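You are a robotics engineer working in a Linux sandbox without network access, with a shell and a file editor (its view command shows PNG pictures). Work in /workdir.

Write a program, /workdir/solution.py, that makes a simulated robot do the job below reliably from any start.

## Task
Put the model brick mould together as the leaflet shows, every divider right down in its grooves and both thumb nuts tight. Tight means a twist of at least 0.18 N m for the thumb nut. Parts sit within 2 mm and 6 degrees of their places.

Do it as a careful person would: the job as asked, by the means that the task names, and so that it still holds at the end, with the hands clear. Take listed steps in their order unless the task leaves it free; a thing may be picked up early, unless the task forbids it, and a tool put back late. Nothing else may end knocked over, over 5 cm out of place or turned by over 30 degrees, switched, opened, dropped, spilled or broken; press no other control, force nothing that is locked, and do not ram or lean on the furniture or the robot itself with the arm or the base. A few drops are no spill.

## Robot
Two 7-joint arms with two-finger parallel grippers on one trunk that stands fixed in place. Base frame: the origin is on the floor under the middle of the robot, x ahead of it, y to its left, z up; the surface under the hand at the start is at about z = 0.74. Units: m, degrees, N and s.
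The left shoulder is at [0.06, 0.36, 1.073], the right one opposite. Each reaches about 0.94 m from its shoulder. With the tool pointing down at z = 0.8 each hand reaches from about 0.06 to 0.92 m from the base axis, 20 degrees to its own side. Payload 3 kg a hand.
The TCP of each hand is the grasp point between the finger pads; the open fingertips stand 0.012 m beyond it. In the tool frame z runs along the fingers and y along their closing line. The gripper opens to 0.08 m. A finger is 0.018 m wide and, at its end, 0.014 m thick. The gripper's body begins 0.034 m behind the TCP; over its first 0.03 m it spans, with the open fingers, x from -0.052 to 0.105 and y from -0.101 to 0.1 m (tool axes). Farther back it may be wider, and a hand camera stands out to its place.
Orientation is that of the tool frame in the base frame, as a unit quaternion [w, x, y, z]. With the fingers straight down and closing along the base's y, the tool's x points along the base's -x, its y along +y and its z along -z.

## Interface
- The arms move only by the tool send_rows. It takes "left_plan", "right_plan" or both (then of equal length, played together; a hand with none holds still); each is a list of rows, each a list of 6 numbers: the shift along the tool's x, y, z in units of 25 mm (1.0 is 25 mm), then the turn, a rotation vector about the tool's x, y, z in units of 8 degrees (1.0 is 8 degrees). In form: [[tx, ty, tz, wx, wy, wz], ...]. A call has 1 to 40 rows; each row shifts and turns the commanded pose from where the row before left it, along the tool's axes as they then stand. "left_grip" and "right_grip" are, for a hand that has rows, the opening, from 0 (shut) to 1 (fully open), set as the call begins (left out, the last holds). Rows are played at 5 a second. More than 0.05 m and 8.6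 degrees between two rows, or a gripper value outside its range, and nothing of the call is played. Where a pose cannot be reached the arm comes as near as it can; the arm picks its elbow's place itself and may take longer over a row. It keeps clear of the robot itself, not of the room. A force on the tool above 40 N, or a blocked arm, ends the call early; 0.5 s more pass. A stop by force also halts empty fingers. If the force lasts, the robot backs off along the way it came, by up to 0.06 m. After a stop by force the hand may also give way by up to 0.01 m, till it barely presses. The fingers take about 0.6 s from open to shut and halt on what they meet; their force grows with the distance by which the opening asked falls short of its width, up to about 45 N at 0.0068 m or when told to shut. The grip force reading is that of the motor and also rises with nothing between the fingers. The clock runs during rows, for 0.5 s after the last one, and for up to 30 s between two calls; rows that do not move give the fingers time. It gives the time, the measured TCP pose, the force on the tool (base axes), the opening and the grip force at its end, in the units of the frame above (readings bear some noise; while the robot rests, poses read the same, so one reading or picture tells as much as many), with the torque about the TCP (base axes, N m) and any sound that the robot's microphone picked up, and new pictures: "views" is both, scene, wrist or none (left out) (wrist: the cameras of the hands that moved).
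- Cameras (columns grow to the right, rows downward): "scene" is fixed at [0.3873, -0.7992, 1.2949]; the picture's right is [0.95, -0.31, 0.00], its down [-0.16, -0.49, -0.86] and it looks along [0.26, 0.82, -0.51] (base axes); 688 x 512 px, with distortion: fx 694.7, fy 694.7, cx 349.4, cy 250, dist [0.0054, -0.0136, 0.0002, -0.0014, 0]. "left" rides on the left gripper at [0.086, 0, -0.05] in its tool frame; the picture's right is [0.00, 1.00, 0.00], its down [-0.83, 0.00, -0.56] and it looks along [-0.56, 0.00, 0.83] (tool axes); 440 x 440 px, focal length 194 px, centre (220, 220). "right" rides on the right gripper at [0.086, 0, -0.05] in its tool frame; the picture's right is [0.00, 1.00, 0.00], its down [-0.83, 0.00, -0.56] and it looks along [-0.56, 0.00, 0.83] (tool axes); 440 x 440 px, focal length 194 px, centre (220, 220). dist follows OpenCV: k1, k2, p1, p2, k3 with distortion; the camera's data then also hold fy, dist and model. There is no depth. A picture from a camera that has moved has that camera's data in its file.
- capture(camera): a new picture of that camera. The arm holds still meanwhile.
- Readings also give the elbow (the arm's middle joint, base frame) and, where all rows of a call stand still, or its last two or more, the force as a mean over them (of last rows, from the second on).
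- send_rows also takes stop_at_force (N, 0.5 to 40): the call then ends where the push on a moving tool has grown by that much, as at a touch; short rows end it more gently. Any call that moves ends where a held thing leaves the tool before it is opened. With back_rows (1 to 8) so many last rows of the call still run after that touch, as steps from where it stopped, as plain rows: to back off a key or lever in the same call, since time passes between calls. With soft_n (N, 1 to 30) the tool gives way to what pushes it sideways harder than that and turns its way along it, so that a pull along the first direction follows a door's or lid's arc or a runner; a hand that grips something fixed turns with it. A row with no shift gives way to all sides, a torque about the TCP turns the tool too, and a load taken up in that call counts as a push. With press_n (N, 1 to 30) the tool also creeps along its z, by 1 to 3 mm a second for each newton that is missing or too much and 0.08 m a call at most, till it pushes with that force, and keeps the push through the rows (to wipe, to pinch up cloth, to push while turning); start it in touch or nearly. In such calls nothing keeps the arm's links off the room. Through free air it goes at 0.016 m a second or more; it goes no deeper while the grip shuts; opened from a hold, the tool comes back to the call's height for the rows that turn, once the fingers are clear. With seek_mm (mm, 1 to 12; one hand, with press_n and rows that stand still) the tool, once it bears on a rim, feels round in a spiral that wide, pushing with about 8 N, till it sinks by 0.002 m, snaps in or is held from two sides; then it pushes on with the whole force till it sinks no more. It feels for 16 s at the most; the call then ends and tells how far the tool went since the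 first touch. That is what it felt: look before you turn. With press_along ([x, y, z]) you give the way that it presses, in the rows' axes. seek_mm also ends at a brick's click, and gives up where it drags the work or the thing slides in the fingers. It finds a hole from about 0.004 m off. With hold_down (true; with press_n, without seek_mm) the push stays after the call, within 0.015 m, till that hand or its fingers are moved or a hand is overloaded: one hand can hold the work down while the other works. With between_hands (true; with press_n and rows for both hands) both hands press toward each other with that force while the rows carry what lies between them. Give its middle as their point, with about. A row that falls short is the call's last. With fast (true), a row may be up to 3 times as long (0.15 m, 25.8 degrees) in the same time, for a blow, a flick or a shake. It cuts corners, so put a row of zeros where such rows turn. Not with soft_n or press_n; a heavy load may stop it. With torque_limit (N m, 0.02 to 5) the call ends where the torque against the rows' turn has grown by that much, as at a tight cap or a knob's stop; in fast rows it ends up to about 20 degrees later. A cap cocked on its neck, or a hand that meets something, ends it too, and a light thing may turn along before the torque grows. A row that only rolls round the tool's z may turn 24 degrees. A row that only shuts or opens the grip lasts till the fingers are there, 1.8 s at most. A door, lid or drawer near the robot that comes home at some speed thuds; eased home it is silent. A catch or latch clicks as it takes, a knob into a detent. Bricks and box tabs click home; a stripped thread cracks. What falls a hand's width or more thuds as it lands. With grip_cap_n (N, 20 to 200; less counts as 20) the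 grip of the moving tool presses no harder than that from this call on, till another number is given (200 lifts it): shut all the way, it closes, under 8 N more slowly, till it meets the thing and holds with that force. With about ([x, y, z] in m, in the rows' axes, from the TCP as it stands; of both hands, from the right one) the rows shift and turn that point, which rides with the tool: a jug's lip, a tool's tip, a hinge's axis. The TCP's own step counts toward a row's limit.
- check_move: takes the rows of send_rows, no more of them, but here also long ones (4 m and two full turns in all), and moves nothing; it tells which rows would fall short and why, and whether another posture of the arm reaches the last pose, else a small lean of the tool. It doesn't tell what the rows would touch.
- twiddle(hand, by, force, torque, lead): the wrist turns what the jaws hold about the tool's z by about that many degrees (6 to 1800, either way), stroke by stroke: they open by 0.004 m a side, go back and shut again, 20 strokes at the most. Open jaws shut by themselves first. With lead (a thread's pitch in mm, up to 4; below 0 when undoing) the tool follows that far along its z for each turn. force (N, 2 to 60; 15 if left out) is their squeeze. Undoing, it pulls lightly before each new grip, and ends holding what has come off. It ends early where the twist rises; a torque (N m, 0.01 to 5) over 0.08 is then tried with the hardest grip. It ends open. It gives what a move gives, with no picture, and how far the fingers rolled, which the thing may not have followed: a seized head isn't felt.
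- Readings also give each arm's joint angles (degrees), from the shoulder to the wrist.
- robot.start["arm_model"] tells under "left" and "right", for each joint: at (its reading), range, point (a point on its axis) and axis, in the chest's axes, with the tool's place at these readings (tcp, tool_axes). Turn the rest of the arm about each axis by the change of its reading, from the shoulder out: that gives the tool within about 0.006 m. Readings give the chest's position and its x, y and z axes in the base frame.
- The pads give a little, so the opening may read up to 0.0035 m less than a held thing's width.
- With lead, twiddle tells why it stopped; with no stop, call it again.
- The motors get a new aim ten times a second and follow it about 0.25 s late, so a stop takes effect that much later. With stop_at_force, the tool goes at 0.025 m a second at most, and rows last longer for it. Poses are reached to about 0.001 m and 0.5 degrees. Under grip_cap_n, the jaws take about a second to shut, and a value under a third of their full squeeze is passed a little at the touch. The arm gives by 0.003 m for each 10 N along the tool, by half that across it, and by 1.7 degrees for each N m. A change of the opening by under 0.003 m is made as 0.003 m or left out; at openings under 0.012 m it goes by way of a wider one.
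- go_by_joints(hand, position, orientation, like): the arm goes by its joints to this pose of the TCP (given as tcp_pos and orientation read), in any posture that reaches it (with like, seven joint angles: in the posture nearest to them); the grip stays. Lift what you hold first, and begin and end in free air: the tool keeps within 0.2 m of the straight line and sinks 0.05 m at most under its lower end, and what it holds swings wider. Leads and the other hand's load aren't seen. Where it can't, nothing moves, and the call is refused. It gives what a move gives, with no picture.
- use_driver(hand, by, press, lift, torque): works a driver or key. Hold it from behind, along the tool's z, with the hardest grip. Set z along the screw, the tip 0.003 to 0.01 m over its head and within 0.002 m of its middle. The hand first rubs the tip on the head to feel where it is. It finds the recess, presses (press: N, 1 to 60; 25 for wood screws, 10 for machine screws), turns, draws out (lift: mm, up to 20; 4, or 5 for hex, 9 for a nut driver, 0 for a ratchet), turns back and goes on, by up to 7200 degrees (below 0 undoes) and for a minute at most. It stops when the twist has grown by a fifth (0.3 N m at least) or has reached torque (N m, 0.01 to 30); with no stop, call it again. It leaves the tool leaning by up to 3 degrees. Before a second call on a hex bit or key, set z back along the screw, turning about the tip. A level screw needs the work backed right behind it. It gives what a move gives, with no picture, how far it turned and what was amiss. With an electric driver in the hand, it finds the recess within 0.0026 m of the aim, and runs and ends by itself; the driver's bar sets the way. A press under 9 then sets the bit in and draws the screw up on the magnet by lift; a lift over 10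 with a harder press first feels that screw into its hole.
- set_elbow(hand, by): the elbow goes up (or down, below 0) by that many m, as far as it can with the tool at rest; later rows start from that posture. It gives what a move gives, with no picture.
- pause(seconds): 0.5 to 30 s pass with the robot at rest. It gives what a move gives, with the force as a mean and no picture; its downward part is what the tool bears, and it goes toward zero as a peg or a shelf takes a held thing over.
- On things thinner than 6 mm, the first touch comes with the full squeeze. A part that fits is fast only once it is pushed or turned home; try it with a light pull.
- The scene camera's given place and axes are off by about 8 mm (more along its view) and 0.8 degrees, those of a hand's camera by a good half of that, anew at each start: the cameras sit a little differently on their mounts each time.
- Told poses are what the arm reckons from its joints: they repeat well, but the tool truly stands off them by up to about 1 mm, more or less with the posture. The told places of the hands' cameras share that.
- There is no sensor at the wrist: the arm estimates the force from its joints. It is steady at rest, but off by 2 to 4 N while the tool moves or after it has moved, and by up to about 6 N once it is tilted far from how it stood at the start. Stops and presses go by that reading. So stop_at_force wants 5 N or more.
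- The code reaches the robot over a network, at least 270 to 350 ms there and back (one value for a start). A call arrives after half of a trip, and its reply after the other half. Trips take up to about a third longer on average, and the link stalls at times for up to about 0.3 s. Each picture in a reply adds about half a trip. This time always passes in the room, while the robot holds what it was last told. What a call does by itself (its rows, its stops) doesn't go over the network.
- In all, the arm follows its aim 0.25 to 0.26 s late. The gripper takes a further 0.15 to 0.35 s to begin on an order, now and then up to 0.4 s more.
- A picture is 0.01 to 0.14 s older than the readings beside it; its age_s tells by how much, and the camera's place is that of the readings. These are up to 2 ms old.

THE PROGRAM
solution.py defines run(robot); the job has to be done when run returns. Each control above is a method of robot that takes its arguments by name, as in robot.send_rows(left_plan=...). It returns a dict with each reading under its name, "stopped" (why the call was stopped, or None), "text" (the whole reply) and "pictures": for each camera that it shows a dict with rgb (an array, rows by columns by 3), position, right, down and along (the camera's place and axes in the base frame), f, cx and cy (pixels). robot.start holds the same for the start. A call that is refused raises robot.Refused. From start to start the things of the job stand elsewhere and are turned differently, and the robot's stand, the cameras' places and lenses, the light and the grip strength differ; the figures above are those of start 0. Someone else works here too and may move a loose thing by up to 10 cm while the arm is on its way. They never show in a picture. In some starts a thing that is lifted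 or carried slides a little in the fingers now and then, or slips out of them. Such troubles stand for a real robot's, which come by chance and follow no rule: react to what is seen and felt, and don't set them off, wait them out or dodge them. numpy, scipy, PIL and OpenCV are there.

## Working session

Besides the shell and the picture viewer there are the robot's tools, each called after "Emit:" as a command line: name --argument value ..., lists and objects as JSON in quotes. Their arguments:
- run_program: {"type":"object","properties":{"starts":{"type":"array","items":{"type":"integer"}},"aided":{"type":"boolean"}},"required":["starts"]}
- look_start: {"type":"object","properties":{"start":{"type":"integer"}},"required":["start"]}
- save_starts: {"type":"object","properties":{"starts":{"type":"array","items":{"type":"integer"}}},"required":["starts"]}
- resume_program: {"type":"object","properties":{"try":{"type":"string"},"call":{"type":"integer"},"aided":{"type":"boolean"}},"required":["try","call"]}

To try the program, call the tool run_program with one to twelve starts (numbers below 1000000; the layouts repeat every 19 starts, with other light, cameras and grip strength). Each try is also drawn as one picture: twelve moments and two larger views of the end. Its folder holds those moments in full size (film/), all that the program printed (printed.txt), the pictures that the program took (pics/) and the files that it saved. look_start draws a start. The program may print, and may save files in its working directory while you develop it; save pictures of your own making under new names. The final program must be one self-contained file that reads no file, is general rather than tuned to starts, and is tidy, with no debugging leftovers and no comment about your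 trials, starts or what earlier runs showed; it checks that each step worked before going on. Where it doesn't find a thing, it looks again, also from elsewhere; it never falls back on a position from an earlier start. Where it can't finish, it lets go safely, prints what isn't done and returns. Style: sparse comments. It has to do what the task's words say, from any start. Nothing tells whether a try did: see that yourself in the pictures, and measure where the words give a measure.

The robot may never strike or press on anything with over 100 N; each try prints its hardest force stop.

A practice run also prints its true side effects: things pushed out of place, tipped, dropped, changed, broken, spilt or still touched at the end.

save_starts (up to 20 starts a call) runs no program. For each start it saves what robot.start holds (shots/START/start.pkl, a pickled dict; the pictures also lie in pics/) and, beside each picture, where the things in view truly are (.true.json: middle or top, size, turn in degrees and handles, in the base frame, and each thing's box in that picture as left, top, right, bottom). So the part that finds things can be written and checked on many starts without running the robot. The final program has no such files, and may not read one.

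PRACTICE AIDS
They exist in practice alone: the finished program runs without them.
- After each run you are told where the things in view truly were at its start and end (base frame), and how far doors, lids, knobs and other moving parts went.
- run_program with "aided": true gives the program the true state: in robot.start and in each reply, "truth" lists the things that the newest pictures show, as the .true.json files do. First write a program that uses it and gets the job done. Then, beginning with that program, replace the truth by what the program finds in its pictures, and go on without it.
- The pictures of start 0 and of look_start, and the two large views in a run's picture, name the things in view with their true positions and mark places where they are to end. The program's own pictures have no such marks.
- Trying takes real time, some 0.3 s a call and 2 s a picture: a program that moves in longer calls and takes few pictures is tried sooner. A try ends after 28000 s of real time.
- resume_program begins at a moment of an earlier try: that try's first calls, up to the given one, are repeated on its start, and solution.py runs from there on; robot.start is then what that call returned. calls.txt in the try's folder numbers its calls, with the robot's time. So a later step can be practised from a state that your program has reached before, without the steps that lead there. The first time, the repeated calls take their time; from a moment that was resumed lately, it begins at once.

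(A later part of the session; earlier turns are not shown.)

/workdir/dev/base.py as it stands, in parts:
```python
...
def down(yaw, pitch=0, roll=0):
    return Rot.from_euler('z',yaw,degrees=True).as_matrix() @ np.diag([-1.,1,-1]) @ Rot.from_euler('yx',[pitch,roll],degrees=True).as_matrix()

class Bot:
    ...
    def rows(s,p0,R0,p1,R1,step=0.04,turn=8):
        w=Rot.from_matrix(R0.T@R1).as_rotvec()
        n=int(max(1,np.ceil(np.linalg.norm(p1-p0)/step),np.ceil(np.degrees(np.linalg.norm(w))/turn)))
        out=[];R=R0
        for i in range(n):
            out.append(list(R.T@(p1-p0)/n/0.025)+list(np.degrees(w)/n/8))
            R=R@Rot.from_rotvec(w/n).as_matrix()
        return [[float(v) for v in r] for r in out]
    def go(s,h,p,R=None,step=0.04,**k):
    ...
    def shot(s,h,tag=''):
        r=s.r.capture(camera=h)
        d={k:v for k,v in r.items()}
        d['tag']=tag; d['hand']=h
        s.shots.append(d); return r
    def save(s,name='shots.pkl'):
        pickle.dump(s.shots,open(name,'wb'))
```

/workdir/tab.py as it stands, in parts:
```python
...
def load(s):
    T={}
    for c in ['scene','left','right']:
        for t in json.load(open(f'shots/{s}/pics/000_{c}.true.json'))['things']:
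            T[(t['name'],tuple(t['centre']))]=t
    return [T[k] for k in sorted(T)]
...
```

View /workdir/m1.png

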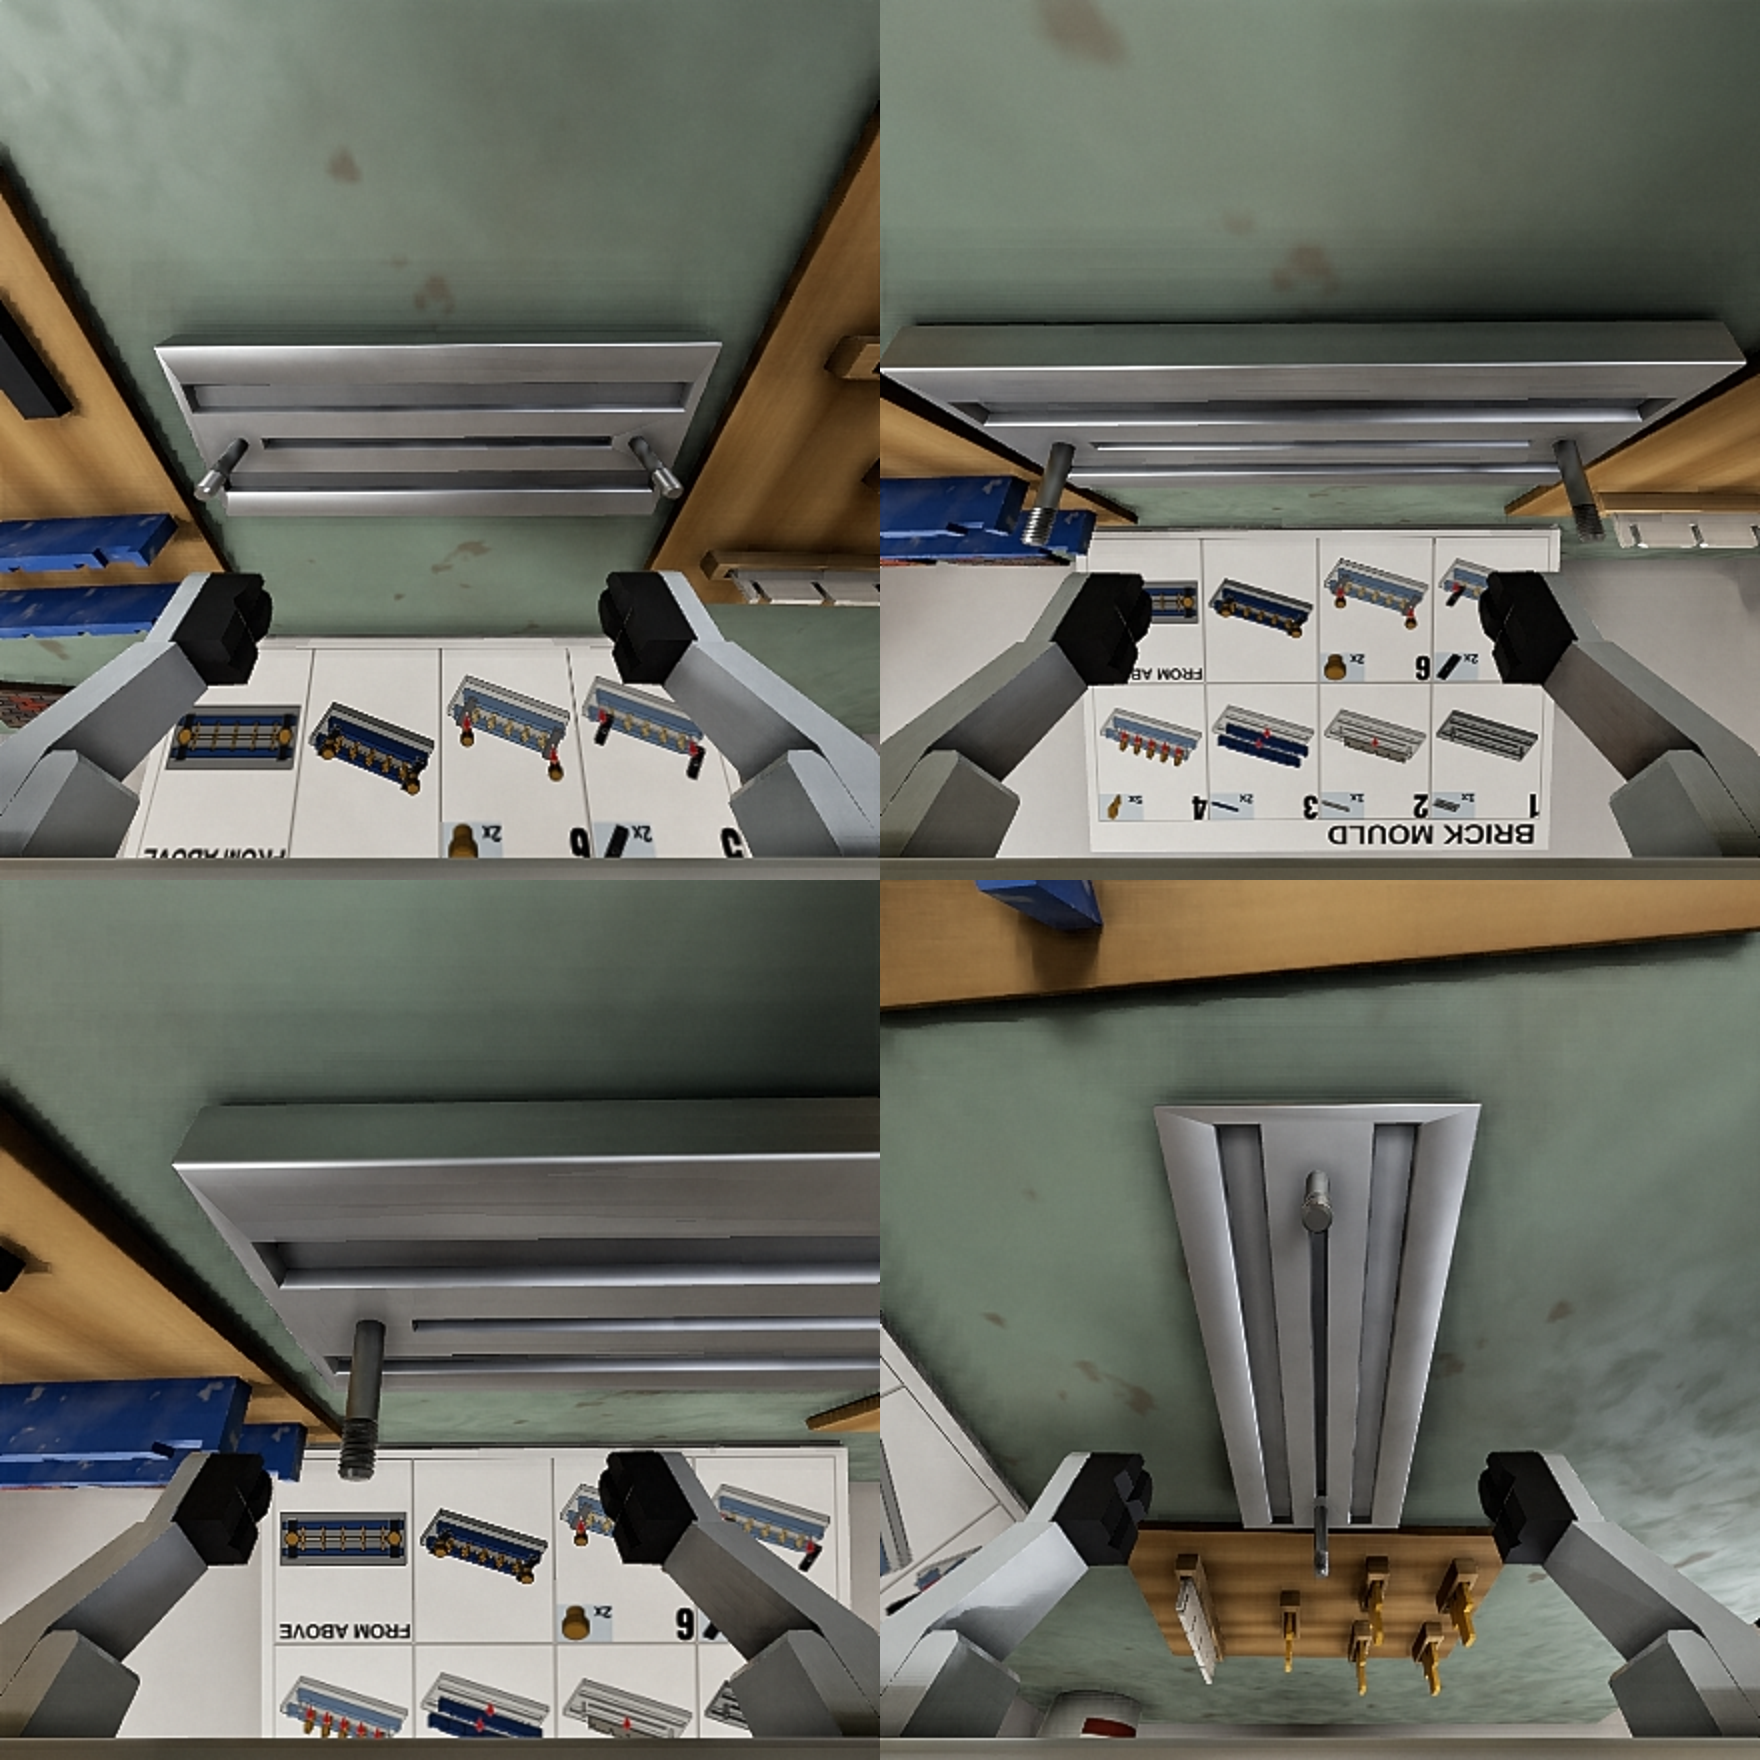

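View /workdir/m2.png

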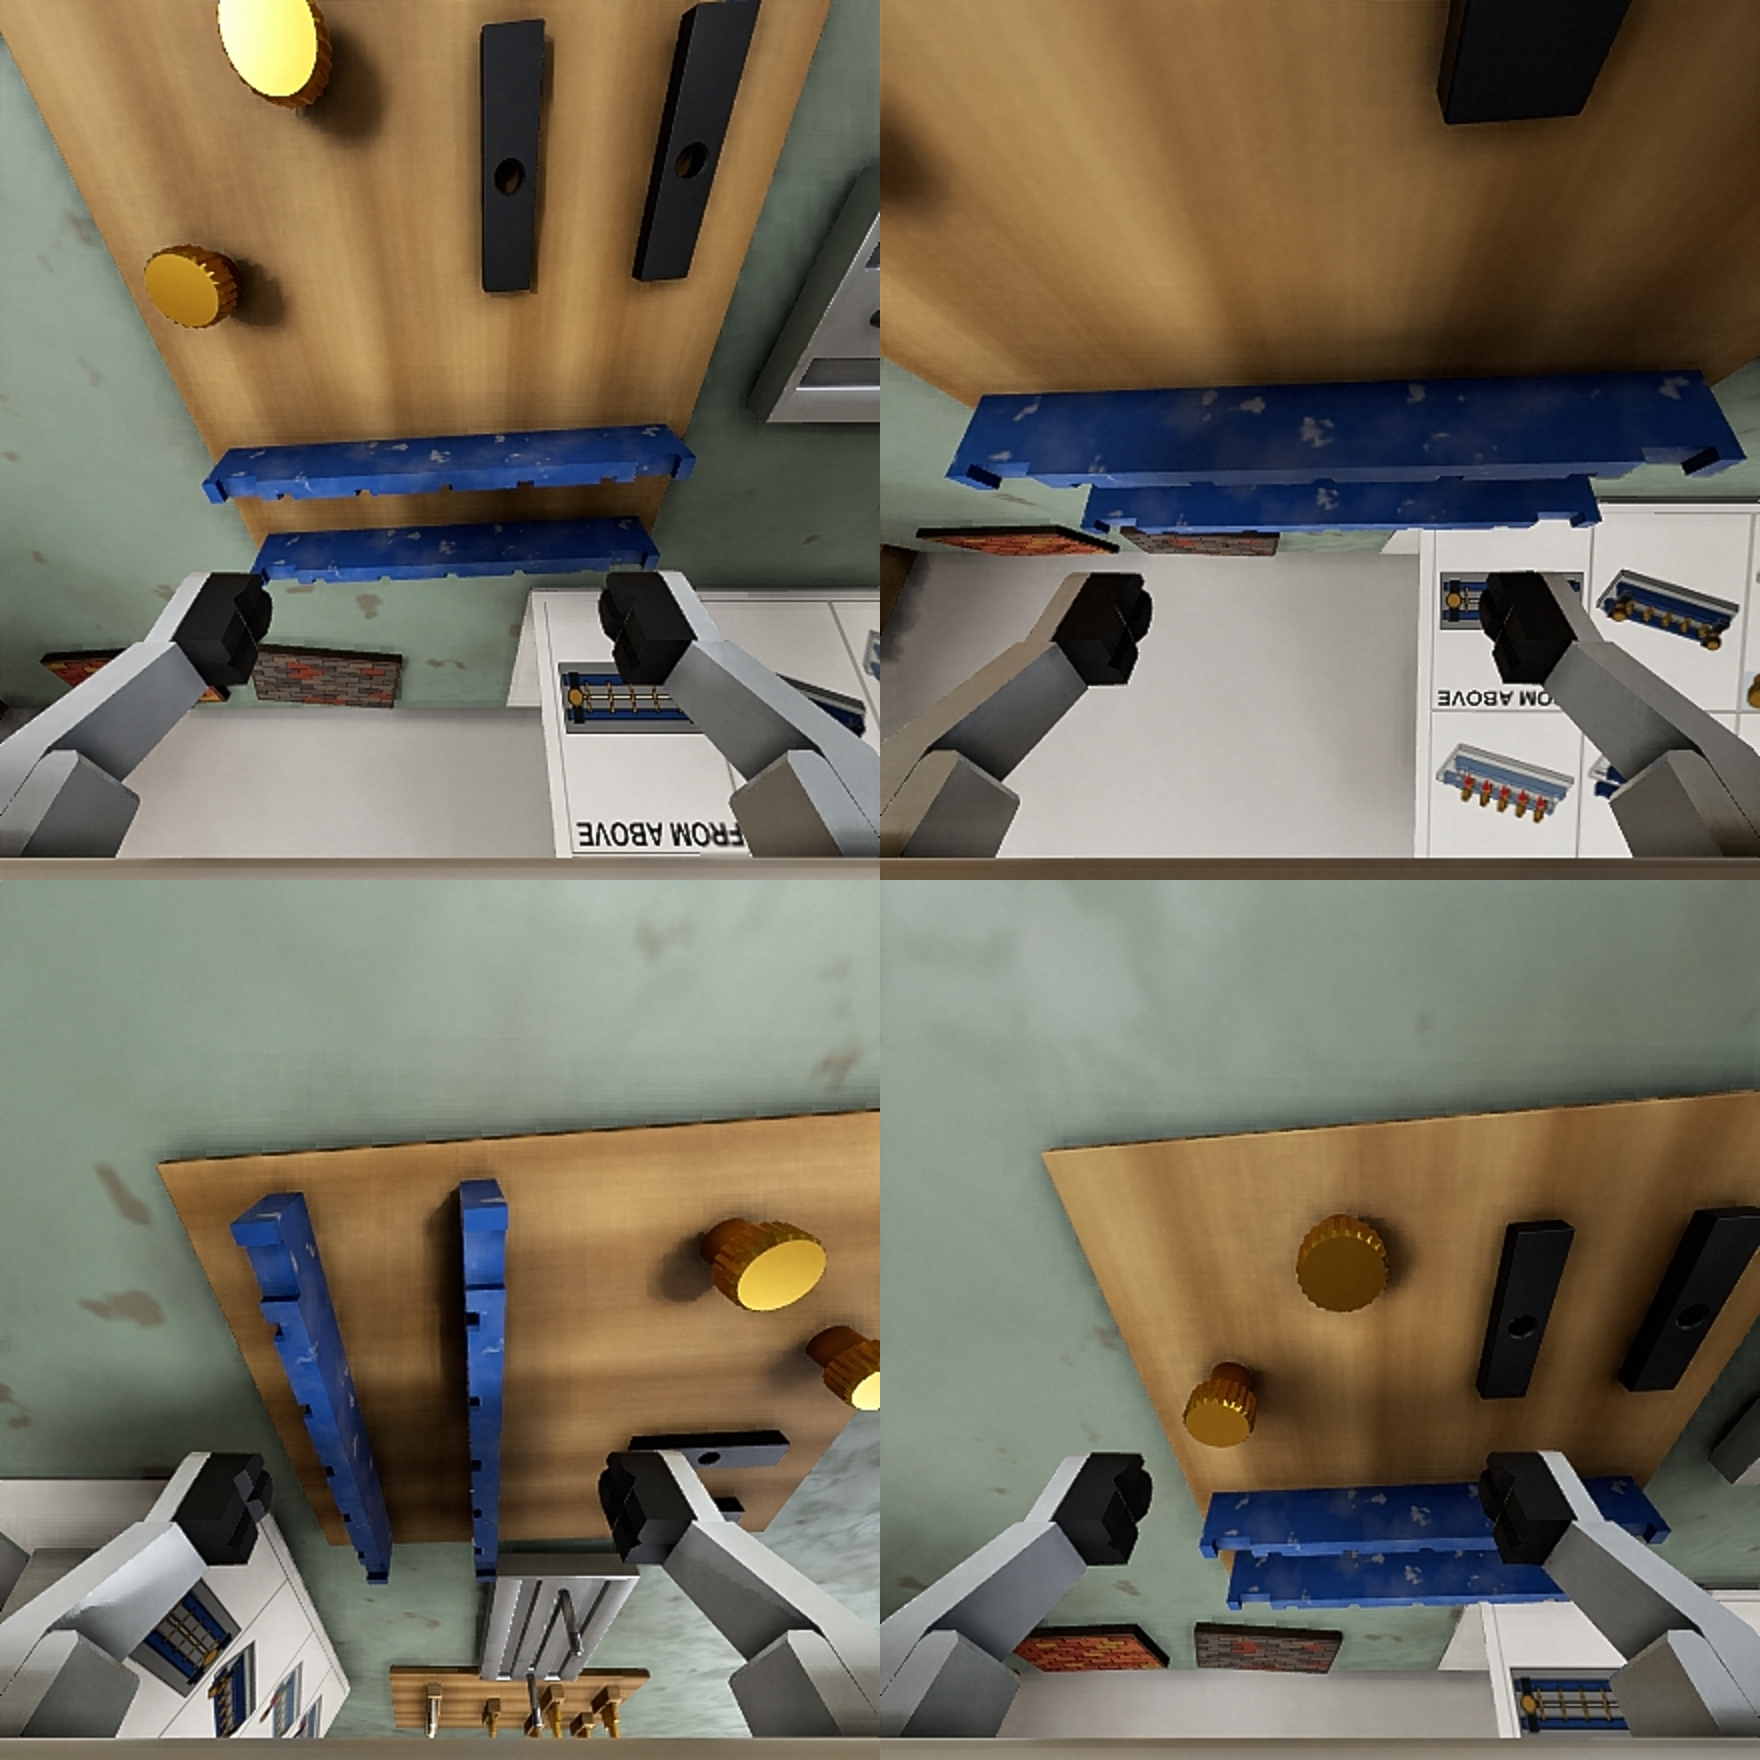

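View /workdir/m3.png

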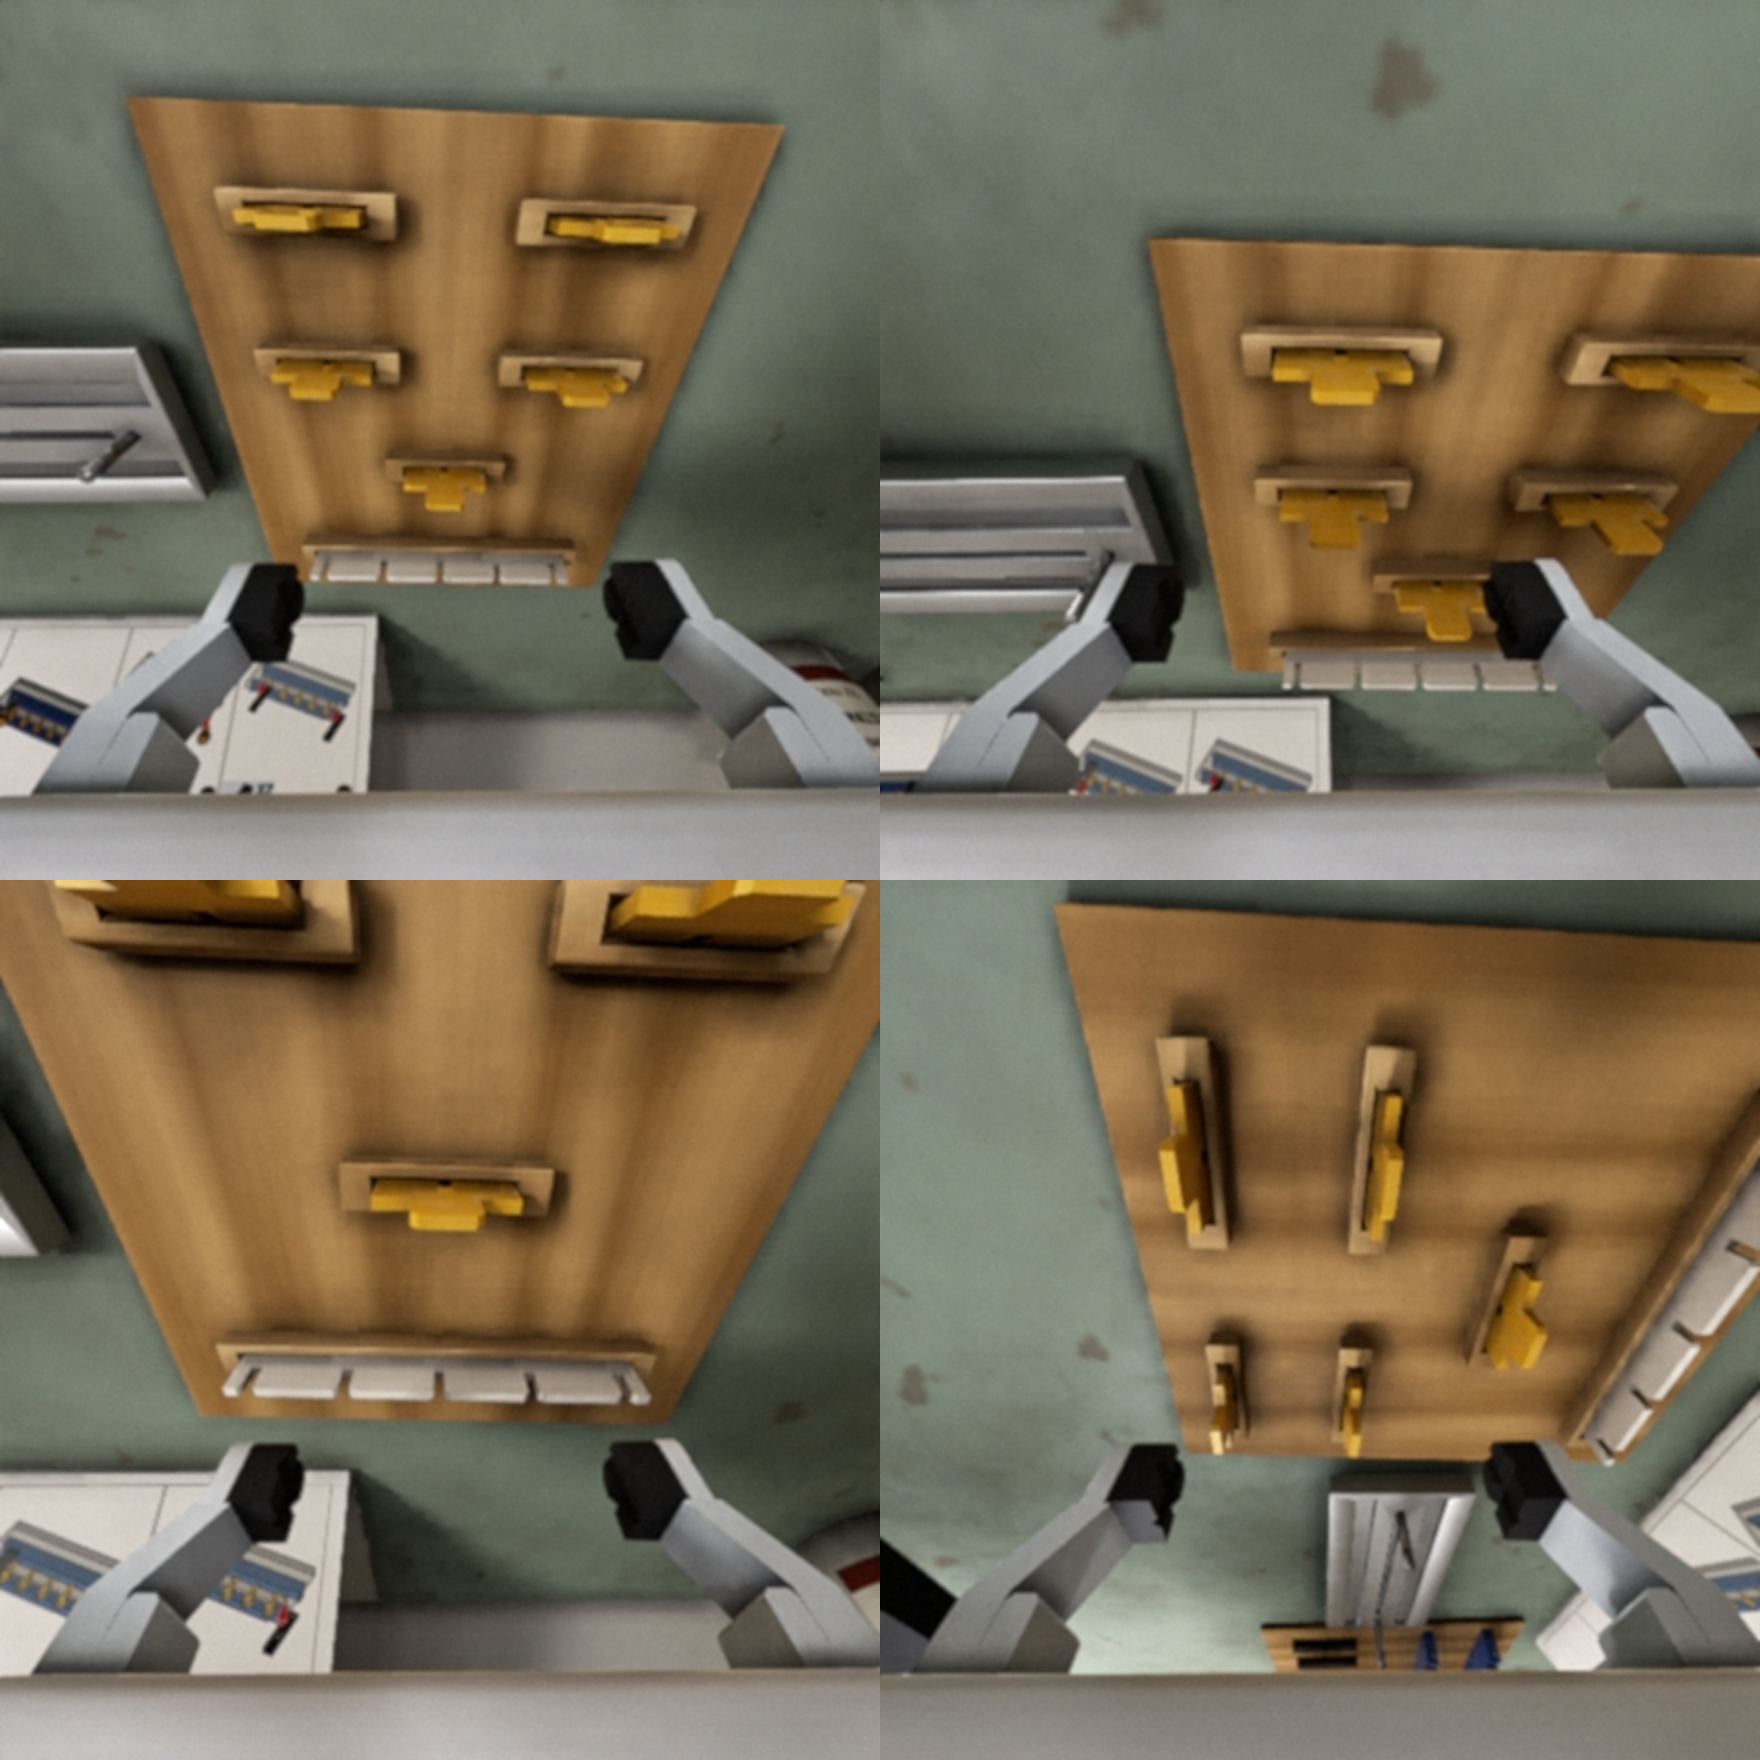

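```bash
cd /workdir; cat > dev/rect.py <<'E'
import numpy as np, cv2, pickle, sys
sys.path.insert(0,'/workdir/dev')
from scipy.spatial.transform import Rotation as Rot
from scipy.optimize import least_squares
S=pickle.load(open('runs/003_start4/shots.pkl','rb'))
P=[s['pictures'][s['hand']] for s in S]
def cam(p): return np.array(p['position']), np.array([p['right'],p['down'],p['along']]).T
def proj(p,X,c):
    t,R=cam(p); t=t+R@c[:3]; R=R@Rot.from_rotvec(c[3:]).as_matrix()
    q=(np.atleast_2d(X)-t)@R
    return q[:,:2]/q[:,2:]*p['f']+220
# hand-picked corners (montage px /2)
obs=[(0,(-.05,-.12,1),(154,348)),(0,(-.05,.12,1),(722,343)),(0,(.05,-.12,1),(226,515)),(0,(.05,.12,1),(656,514)),(0,(-.05,-.12,0),(177,335)),(0,(-.05,.12,0),(700,331)),
(1,(-.05,.12,1),(1746-880,362)),(1,(-.05,.12,0),(1720-880,323)),(1,(-.05,-.12,0),(908-880,327)),
(2,(-.05,-.12,1),(172,1165-880)),(2,(-.05,-.12,0),(203,1107-880)),
(3,(.05,-.12,1),(1154-880,1106-880)),(3,(-.05,-.12,1),(1482-880,1104-880)),(3,(.05,.12,1),(1243-880,1527-880)),(3,(-.05,.12,1),(1398-880,1527-880))]
def res(v):
    r=[]
    for i,X,u in obs:
        a=v[8]; W=[v[6]+X[0]*np.cos(a)-X[1]*np.sin(a),v[7]+X[0]*np.sin(a)+X[1]*np.cos(a),0.74+X[2]*v[9]]
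        r+=list(proj(P[i],W,v[:6])[0]-np.array(u)/2)
    return r
o=least_squares(res,[0]*6+[.679,.065,0,.015]); print(np.round(o.x*1000,2),np.round(o.fun,1))
c=o.x[:6]
def rect(p,c,org,ex,ey,w,h,s=6):
    u,v=np.meshgrid(np.arange(-w*s//2,w*s//2)/s/1000,np.arange(-h*s//2,h*s//2)/s/1000)
    X=np.array(org)+u.reshape(-1,1)*np.array(ex)+v.reshape(-1,1)*np.array(ey)
    q=(proj(p,X,c)-0.5).astype(np.float32).reshape(*u.shape,2)
    im=cv2.remap(p['rgb'],q,None,cv2.INTER_CUBIC)
    for k in range(-(w//20)*10,w//2,10):
        x=int((k+w/2)*s); cv2.line(im,(x,0),(x,12),(255,0,0)); cv2.putText(im,str(k),(x-10,24),0,0.35,(255,0,0))
    for k in range(-(h//20)*10,h//2,10):
        y=int((k+h/2)*s); cv2.line(im,(0,y),(12,y),(255,0,0)); cv2.putText(im,str(k),(14,y+4),0,0.35,(255,0,0))
    return im
ims=[rect(P[i],c,[o.x[6],o.x[7],.74+o.x[9]],[0,1,0],[1,0,0],260,110) for i in (0,3)]
cv2.imwrite('m1.png',np.vstack(ims)[...,::-1])
E
python3 dev/rect.py
```

```text
[ 9.2000e-01 -5.5000e-01  8.2500e+00  1.5200e+00 -4.2600e+00  6.1000e+00
  6.8082e+02  6.4270e+01 -1.6300e+00  1.5950e+01] [ 1.5  0.3 -0.5  1.3  1.9  0.7 -2.8  0.5  0.4  0.4  0.1  1.   0.4  0.3
  0.2 -2.2 -1.4 -1.5 -0.1  0.5  0.1 -0.1 -0.3  0.1  0.1  0.1  0.5 -0.1
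  0.  -0.3]
```

View /workdir/m1.png

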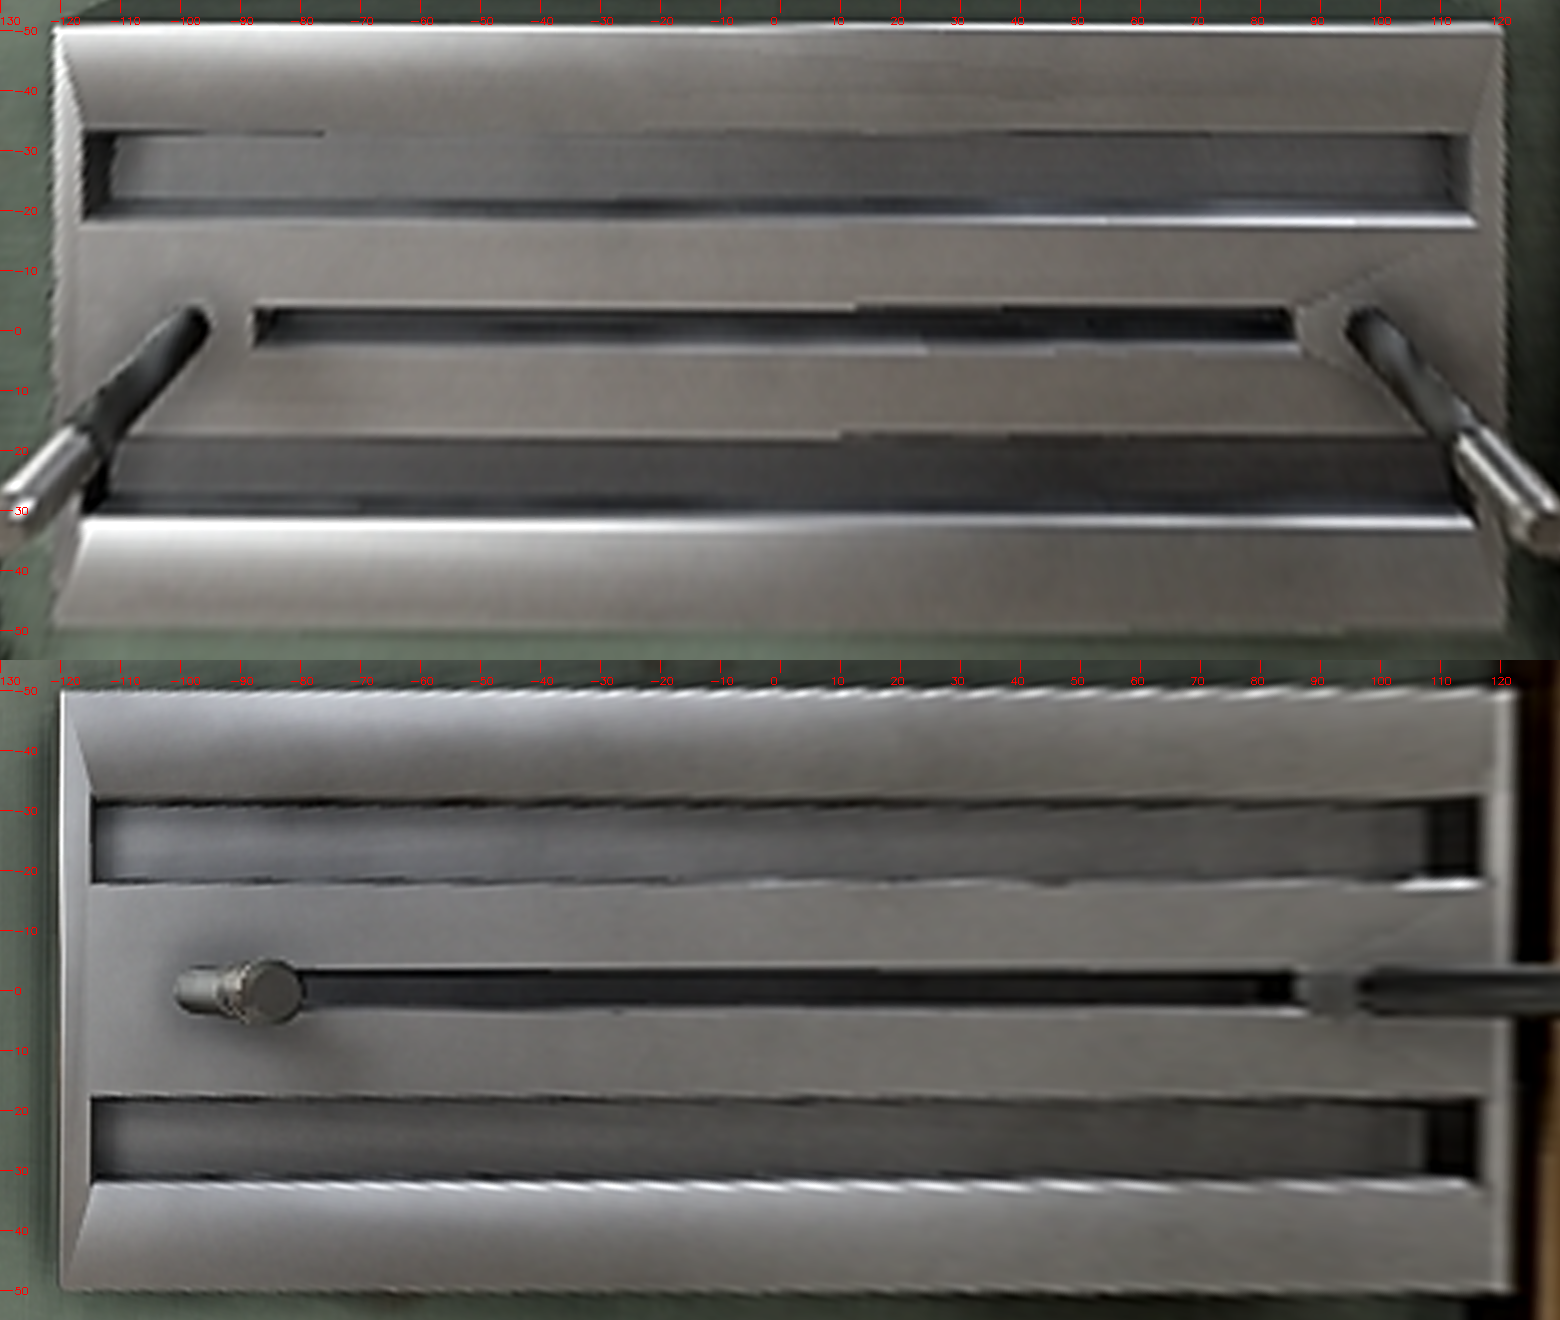

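```bash
cd /workdir; cat > dev/e2.py <<'E'
def run(robot):
    b=Bot(robot)
    T=robot.start['truth']
    g=lambda n:[t for t in T if t['name']==n]
    P=np.array(g('mould plate')[0]['centre']); 
    def look(h,target,yaw,dist,pitch=0,tag='',roll=0):
        R=down(yaw,pitch,roll)
        al=R@np.array([-0.5615,0,0.8275])
        p=np.array(target)-al*dist-R@np.array([0.086,0,-0.05])
        b.go(h,p,R); r=b.shot(h,tag); return r
    def raw(h,rows,**k):
        b.last=robot.send_rows(**{h+'_plan':rows},**k)
        L=b.last
        print('raw',rows[0],len(rows),k,L[h+'_tcp_pos'],L[h+'_orientation'],L[h+'_ft_force'],L[h+'_finger_gap'],L[h+'_grip_force'],L['stopped'],L['time'])
    Z=[0]*6
    b.go('right',[0.65,-0.1,0.9],down(0))
    raw('right',[Z]);raw('right',[Z]*5)
    for i in range(6): raw('right',[[0.012,0,0,0,0,0]])
    for i in range(6): raw('right',[[-0.012,0,0,0,0,0]])
    for i in range(4): raw('right',[[0,0.012,0,0,0,0]])
    for i in range(4): raw('right',[[0,-0.012,0,0,0,0]])
    raw('right',[[0,0,0.4,0,0,0]]);raw('right',[[0,0,-0.4,0,0,0]])
    raw('right',[[0,0,0,0,0,0.03]]);raw('right',[[0,0,0,0,0,0.03]]);raw('right',[[0,0,0,0,0,0.03]])
    print(b.last['text'])
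    b.go('right',[0.55,-0.1,0.85],down(0,20))
    for gp in [1,0.6,0.3,0.15,0.1,0.05,0,0.1,0.12,0]:
        raw('right',[Z],right_grip=gp); b.shot('right','fing')
    raw('right',[Z],right_grip=1)
    c=[P[0],P[1],0.755]
    look('right',c,10,0.16,25,tag='plate')
    look('right',c,90,0.16,25,tag='plate')
    look('right',c,135,0.16,0,tag='plate')
    look('right',c,-45,0.17,0,tag='plate')
    look('right',[P[0],P[1]-0.09,0.755],90,0.11,0,tag='plate')
    b.go('right',[0.6,-0.2,0.95],down(90))
    # left picks a divider
    d=g('mould divider')[1]; c=d['centre']; R=down(d['yaw'])
    b.go('left',[c[0],c[1],0.85],R,grip=0.3); b.shot('left','above')
    b.go('left',[c[0],c[1],0.7885],R,step=0.02); b.shot('left','at')
    raw('left',[Z],left_grip=0); b.shot('left','held')
    b.go('left',[c[0],c[1],0.86],R,step=0.02); b.shot('left','lifted')
    b.go('left',[0.62,0.1,0.93],down(0)); b.shot('left','lifted')
    print(b.last['text'])
    # right views it face-on
    look('right',[0.62,0.1,0.915],90,0.15,-30,tag='div')
    look('right',[0.62,0.1,0.915],90,0.15,-50,tag='div')
    print(b.shots[-1]['truth'])
    b.go('right',[0.6,-0.2,0.95],down(90))
    b.go('left',[c[0],c[1],0.85],R)
    b.go('left',[c[0],c[1],0.7885],R,stop_at_force=8)
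    raw('left',[Z],left_grip=0.3)
    b.go('left',[c[0],c[1],0.86],R)
    d=g('slotted spine')[0]; c=d['centre']; R=down(d['yaw'])
    b.go('left',[c[0],c[1],0.86],R); b.shot('left','above')
    b.go('left',[c[0],c[1],0.776],R,step=0.02); b.shot('left','at')
    raw('left',[Z],left_grip=0); b.shot('left','held')
    b.go('left',[c[0],c[1],0.86],R,step=0.02); b.shot('left','lifted')
    b.go('left',[0.62,0.1,0.93],down(0)); b.shot('left','lifted')
    look('right',[0.62,0.1,0.92],90,0.15,-30,tag='spine')
    look('right',[0.62,0.1,0.92],90,0.15,-50,tag='spine')
    b.save()
E
cat dev/base.py dev/e2.py > solution.py
```

```text
(no output)
```

Emit:
run_program --starts '[4]' --aided true

```text
start 4: the program ran to its end; ended at 110 s after 94 calls; force stops 0; side effects: mld spine is still touched; picture: runs/004_start4/film.png
truly, at the start (base frame, m): mould plate middle [0.679, 0.065, 0.768], turned -90.0 degrees; slotted spine middle [0.78, 0.331, 0.764], turned -92.0 degrees; mould divider middle [0.578, 0.399, 0.769], turned -92.0 degrees; mould divider middle [0.573, 0.279, 0.769], turned -92.0 degrees; mould divider middle [0.643, 0.396, 0.769], turned -92.0 degrees; mould divider middle [0.638, 0.277, 0.769], turned -92.0 degrees; mould divider middle [0.705, 0.334, 0.769], turned -92.0 degrees; side rail middle [0.749, -0.208, 0.762], turned -86.0 degrees; clamp bar middle [0.628, -0.125, 0.752], turned -86.0 degrees; side rail middle [0.813, -0.204, 0.762], turned -86.0 degrees; clamp bar middle [0.632, -0.185, 0.752], turned -86.0 degrees; thumb nut middle [0.601, -0.252, 0.761], turned -86.0 degrees; thumb nut middle [0.664, -0.298, 0.761], turned -86.0 degrees; divider parts board middle [0.685, 0.335, 0.75], turned -92.0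 degrees; clamp parts board middle [0.709, -0.21, 0.744], turned -86.0 degrees
truly, at the end (base frame, m): mould plate middle [0.679, 0.065, 0.768], turned -90.0 degrees; slotted spine middle [0.68, 0.192, 0.892], turned -34.0 degrees; mould divider middle [0.573, 0.279, 0.769], turned -92.0 degrees; mould divider middle [0.643, 0.396, 0.769], turned -92.0 degrees; mould divider middle [0.638, 0.277, 0.769], turned -92.0 degrees; mould divider middle [0.705, 0.334, 0.769], turned -92.0 degrees; side rail middle [0.749, -0.208, 0.762], turned -86.0 degrees; clamp bar middle [0.628, -0.125, 0.752], turned -86.0 degrees; side rail middle [0.813, -0.204, 0.762], turned -86.0 degrees; clamp bar middle [0.632, -0.185, 0.752], turned -86.0 degrees; thumb nut middle [0.601, -0.252, 0.761], turned -86.0 degrees; thumb nut middle [0.664, -0.298, 0.761], turned -86.0 degrees; divider parts board middle [0.685, 0.335, 0.75], turned -92.0 degrees; mould leaflet middle [0.975, 0.065, 0.873], turned -90.0 degrees; clamp parts board middle [0.709, -0.21, 0.744], turned -86.0 degrees
ame': 'thumb nut', 'centre': [0.601, -0.252, 0.761], 'size': [0.026, 0.026, 0.027], 'yaw': -86.0, 'tilt': 0, 'foot_top_z': [0.748, 0.775]}, {'name': 'thumb nut', 'centre': [0.664, -0.298, 0.761], 'size': [0.026, 0.026, 0.027], 'yaw': -86.0, 'tilt': 0, 'foot_top_z': [0.748, 0.775]}, {'name': 'divider parts board', 'centre': [0.685, 0.335, 0.75], 'size': [0.25, 0.29, 0.02], 'yaw': -92.0, 'tilt': 0, 'foot_top_z': [0.74, 0.76]}, {'name': 'mould leaflet', 'centre': [0.975, 0.065, 0.873], 'size': [0.42, 0.193, 0.265], 'yaw': -90.0, 'tilt': 0, 'foot_top_z': [0.74, 1.005]}, {'name': 'clamp parts board', 'centre': [0.709, -0.21, 0.744], 'size': [0.25, 0.29, 0.008], 'yaw': -86.0, 'tilt': 0, 'foot_top_z': [0.74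, 0.748]}]
right go [ 0.6  -0.2   0.95] err [  75.   268.5 -105.9] [   0.25   -0.   -178.87] F [-0.7, 0.2, 2.4] None t 86.3 [-6.2, 91.1, 88.3, 68.6, -90.6, 87.9, -208.6]
left go [0.573 0.279 0.85 ] err [-0.7  0.4  1.1] [0.08 0.08 0.22] F [-1.4, -1.3, -1.7] None t 88.9 [-1.3, 17.1, 9.8, 133.6, -5.9, 29.7, -78.6]
left go [0.573  0.279  0.7885] err [ 0.7 -0.2 -0.6] [0.08 0.08 0.22] F [-0.7, 2.1, 0.3] None t 92.2 [0.2, 26.3, 7.7, 132.0, -9.1, 22.2, -76.2]
raw [0, 0, 0, 0, 0, 0] 1 {'left_grip': 0.3} [0.5737, 0.2789, 0.7878] [-0.001, 0.718, 0.696, 0.0] [-0.7, 2.2, 0.3] 0.0243 0.1 None 93.5
left go [0.573 0.279 0.86 ] err [-0.6  0.5  0.1] [-0.   -0.16 -0.27] F [-0.2, 3.1, -1.7] None t 94.7 [-2.3, 15.8, 10.8, 133.9, -5.8, 30.6, -79.1]
left go [0.78  0.331 0.86 ] err [-0.5 -0.2 -0.3] [ 0.    0.16 -0.27] F [0.1, 0.5, -2.6] None t 96.9 [-2.9, 44.7, 6.6, 83.9, -5.9, 51.9, -86.7]
left go [0.78  0.331 0.776] err [ 0.9 -0.2  1.1] [ 0.08 -0.08  0.22] F [0.6, 0.9, -1.4] None t 99.1 [-2.4, 53.5, 6.0, 81.4, -6.9, 45.4, -85.7]
raw [0, 0, 0, 0, 0, 0] 1 {'left_grip': 0} [0.7807, 0.3309, 0.7769] [-0.001, 0.718, 0.696, 0.001] [0.6, 1.2, -1.6] 0.0036 37.1 None 101.0
left go [0.78  0.331 0.86 ] err [-0.2  0.4 -0.5] [0.   0.   0.22] F [-0.7, 0.4, -2.8] None t 103.3 [-3.2, 44.8, 7.0, 83.9, -6.3, 51.8, -86.0]
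left go [0.62 0.1  0.93] err [ 61.   91.9 -25.7] [ -0.12  -0.23 -34.08] F [3.3, 13.3, -0.2] None t 106.3 [15.4, 27.5, -0.3, 105.9, 0.2, 46.3, -19.1]
right go [0.62   0.0645 0.9851] err [  55.4    0.2 -142.2] [ 1.4000e-01  4.7650e+01 -1.7199e+02] F [-3.6, -9.3, 0.9] None t 107.8 [-7.6, 91.4, 88.3, 70.2, -90.7, 86.9, -208.8]
right go [0.62   0.0444 0.969 ] err [  55.4   20.3 -126.1] [  -0.27   76.8  -161.11] F [-3.6, -9.2, 1.0] None t 109.4 [-7.6, 91.4, 88.3, 70.2, -90.7, 86.9, -208.8]
```

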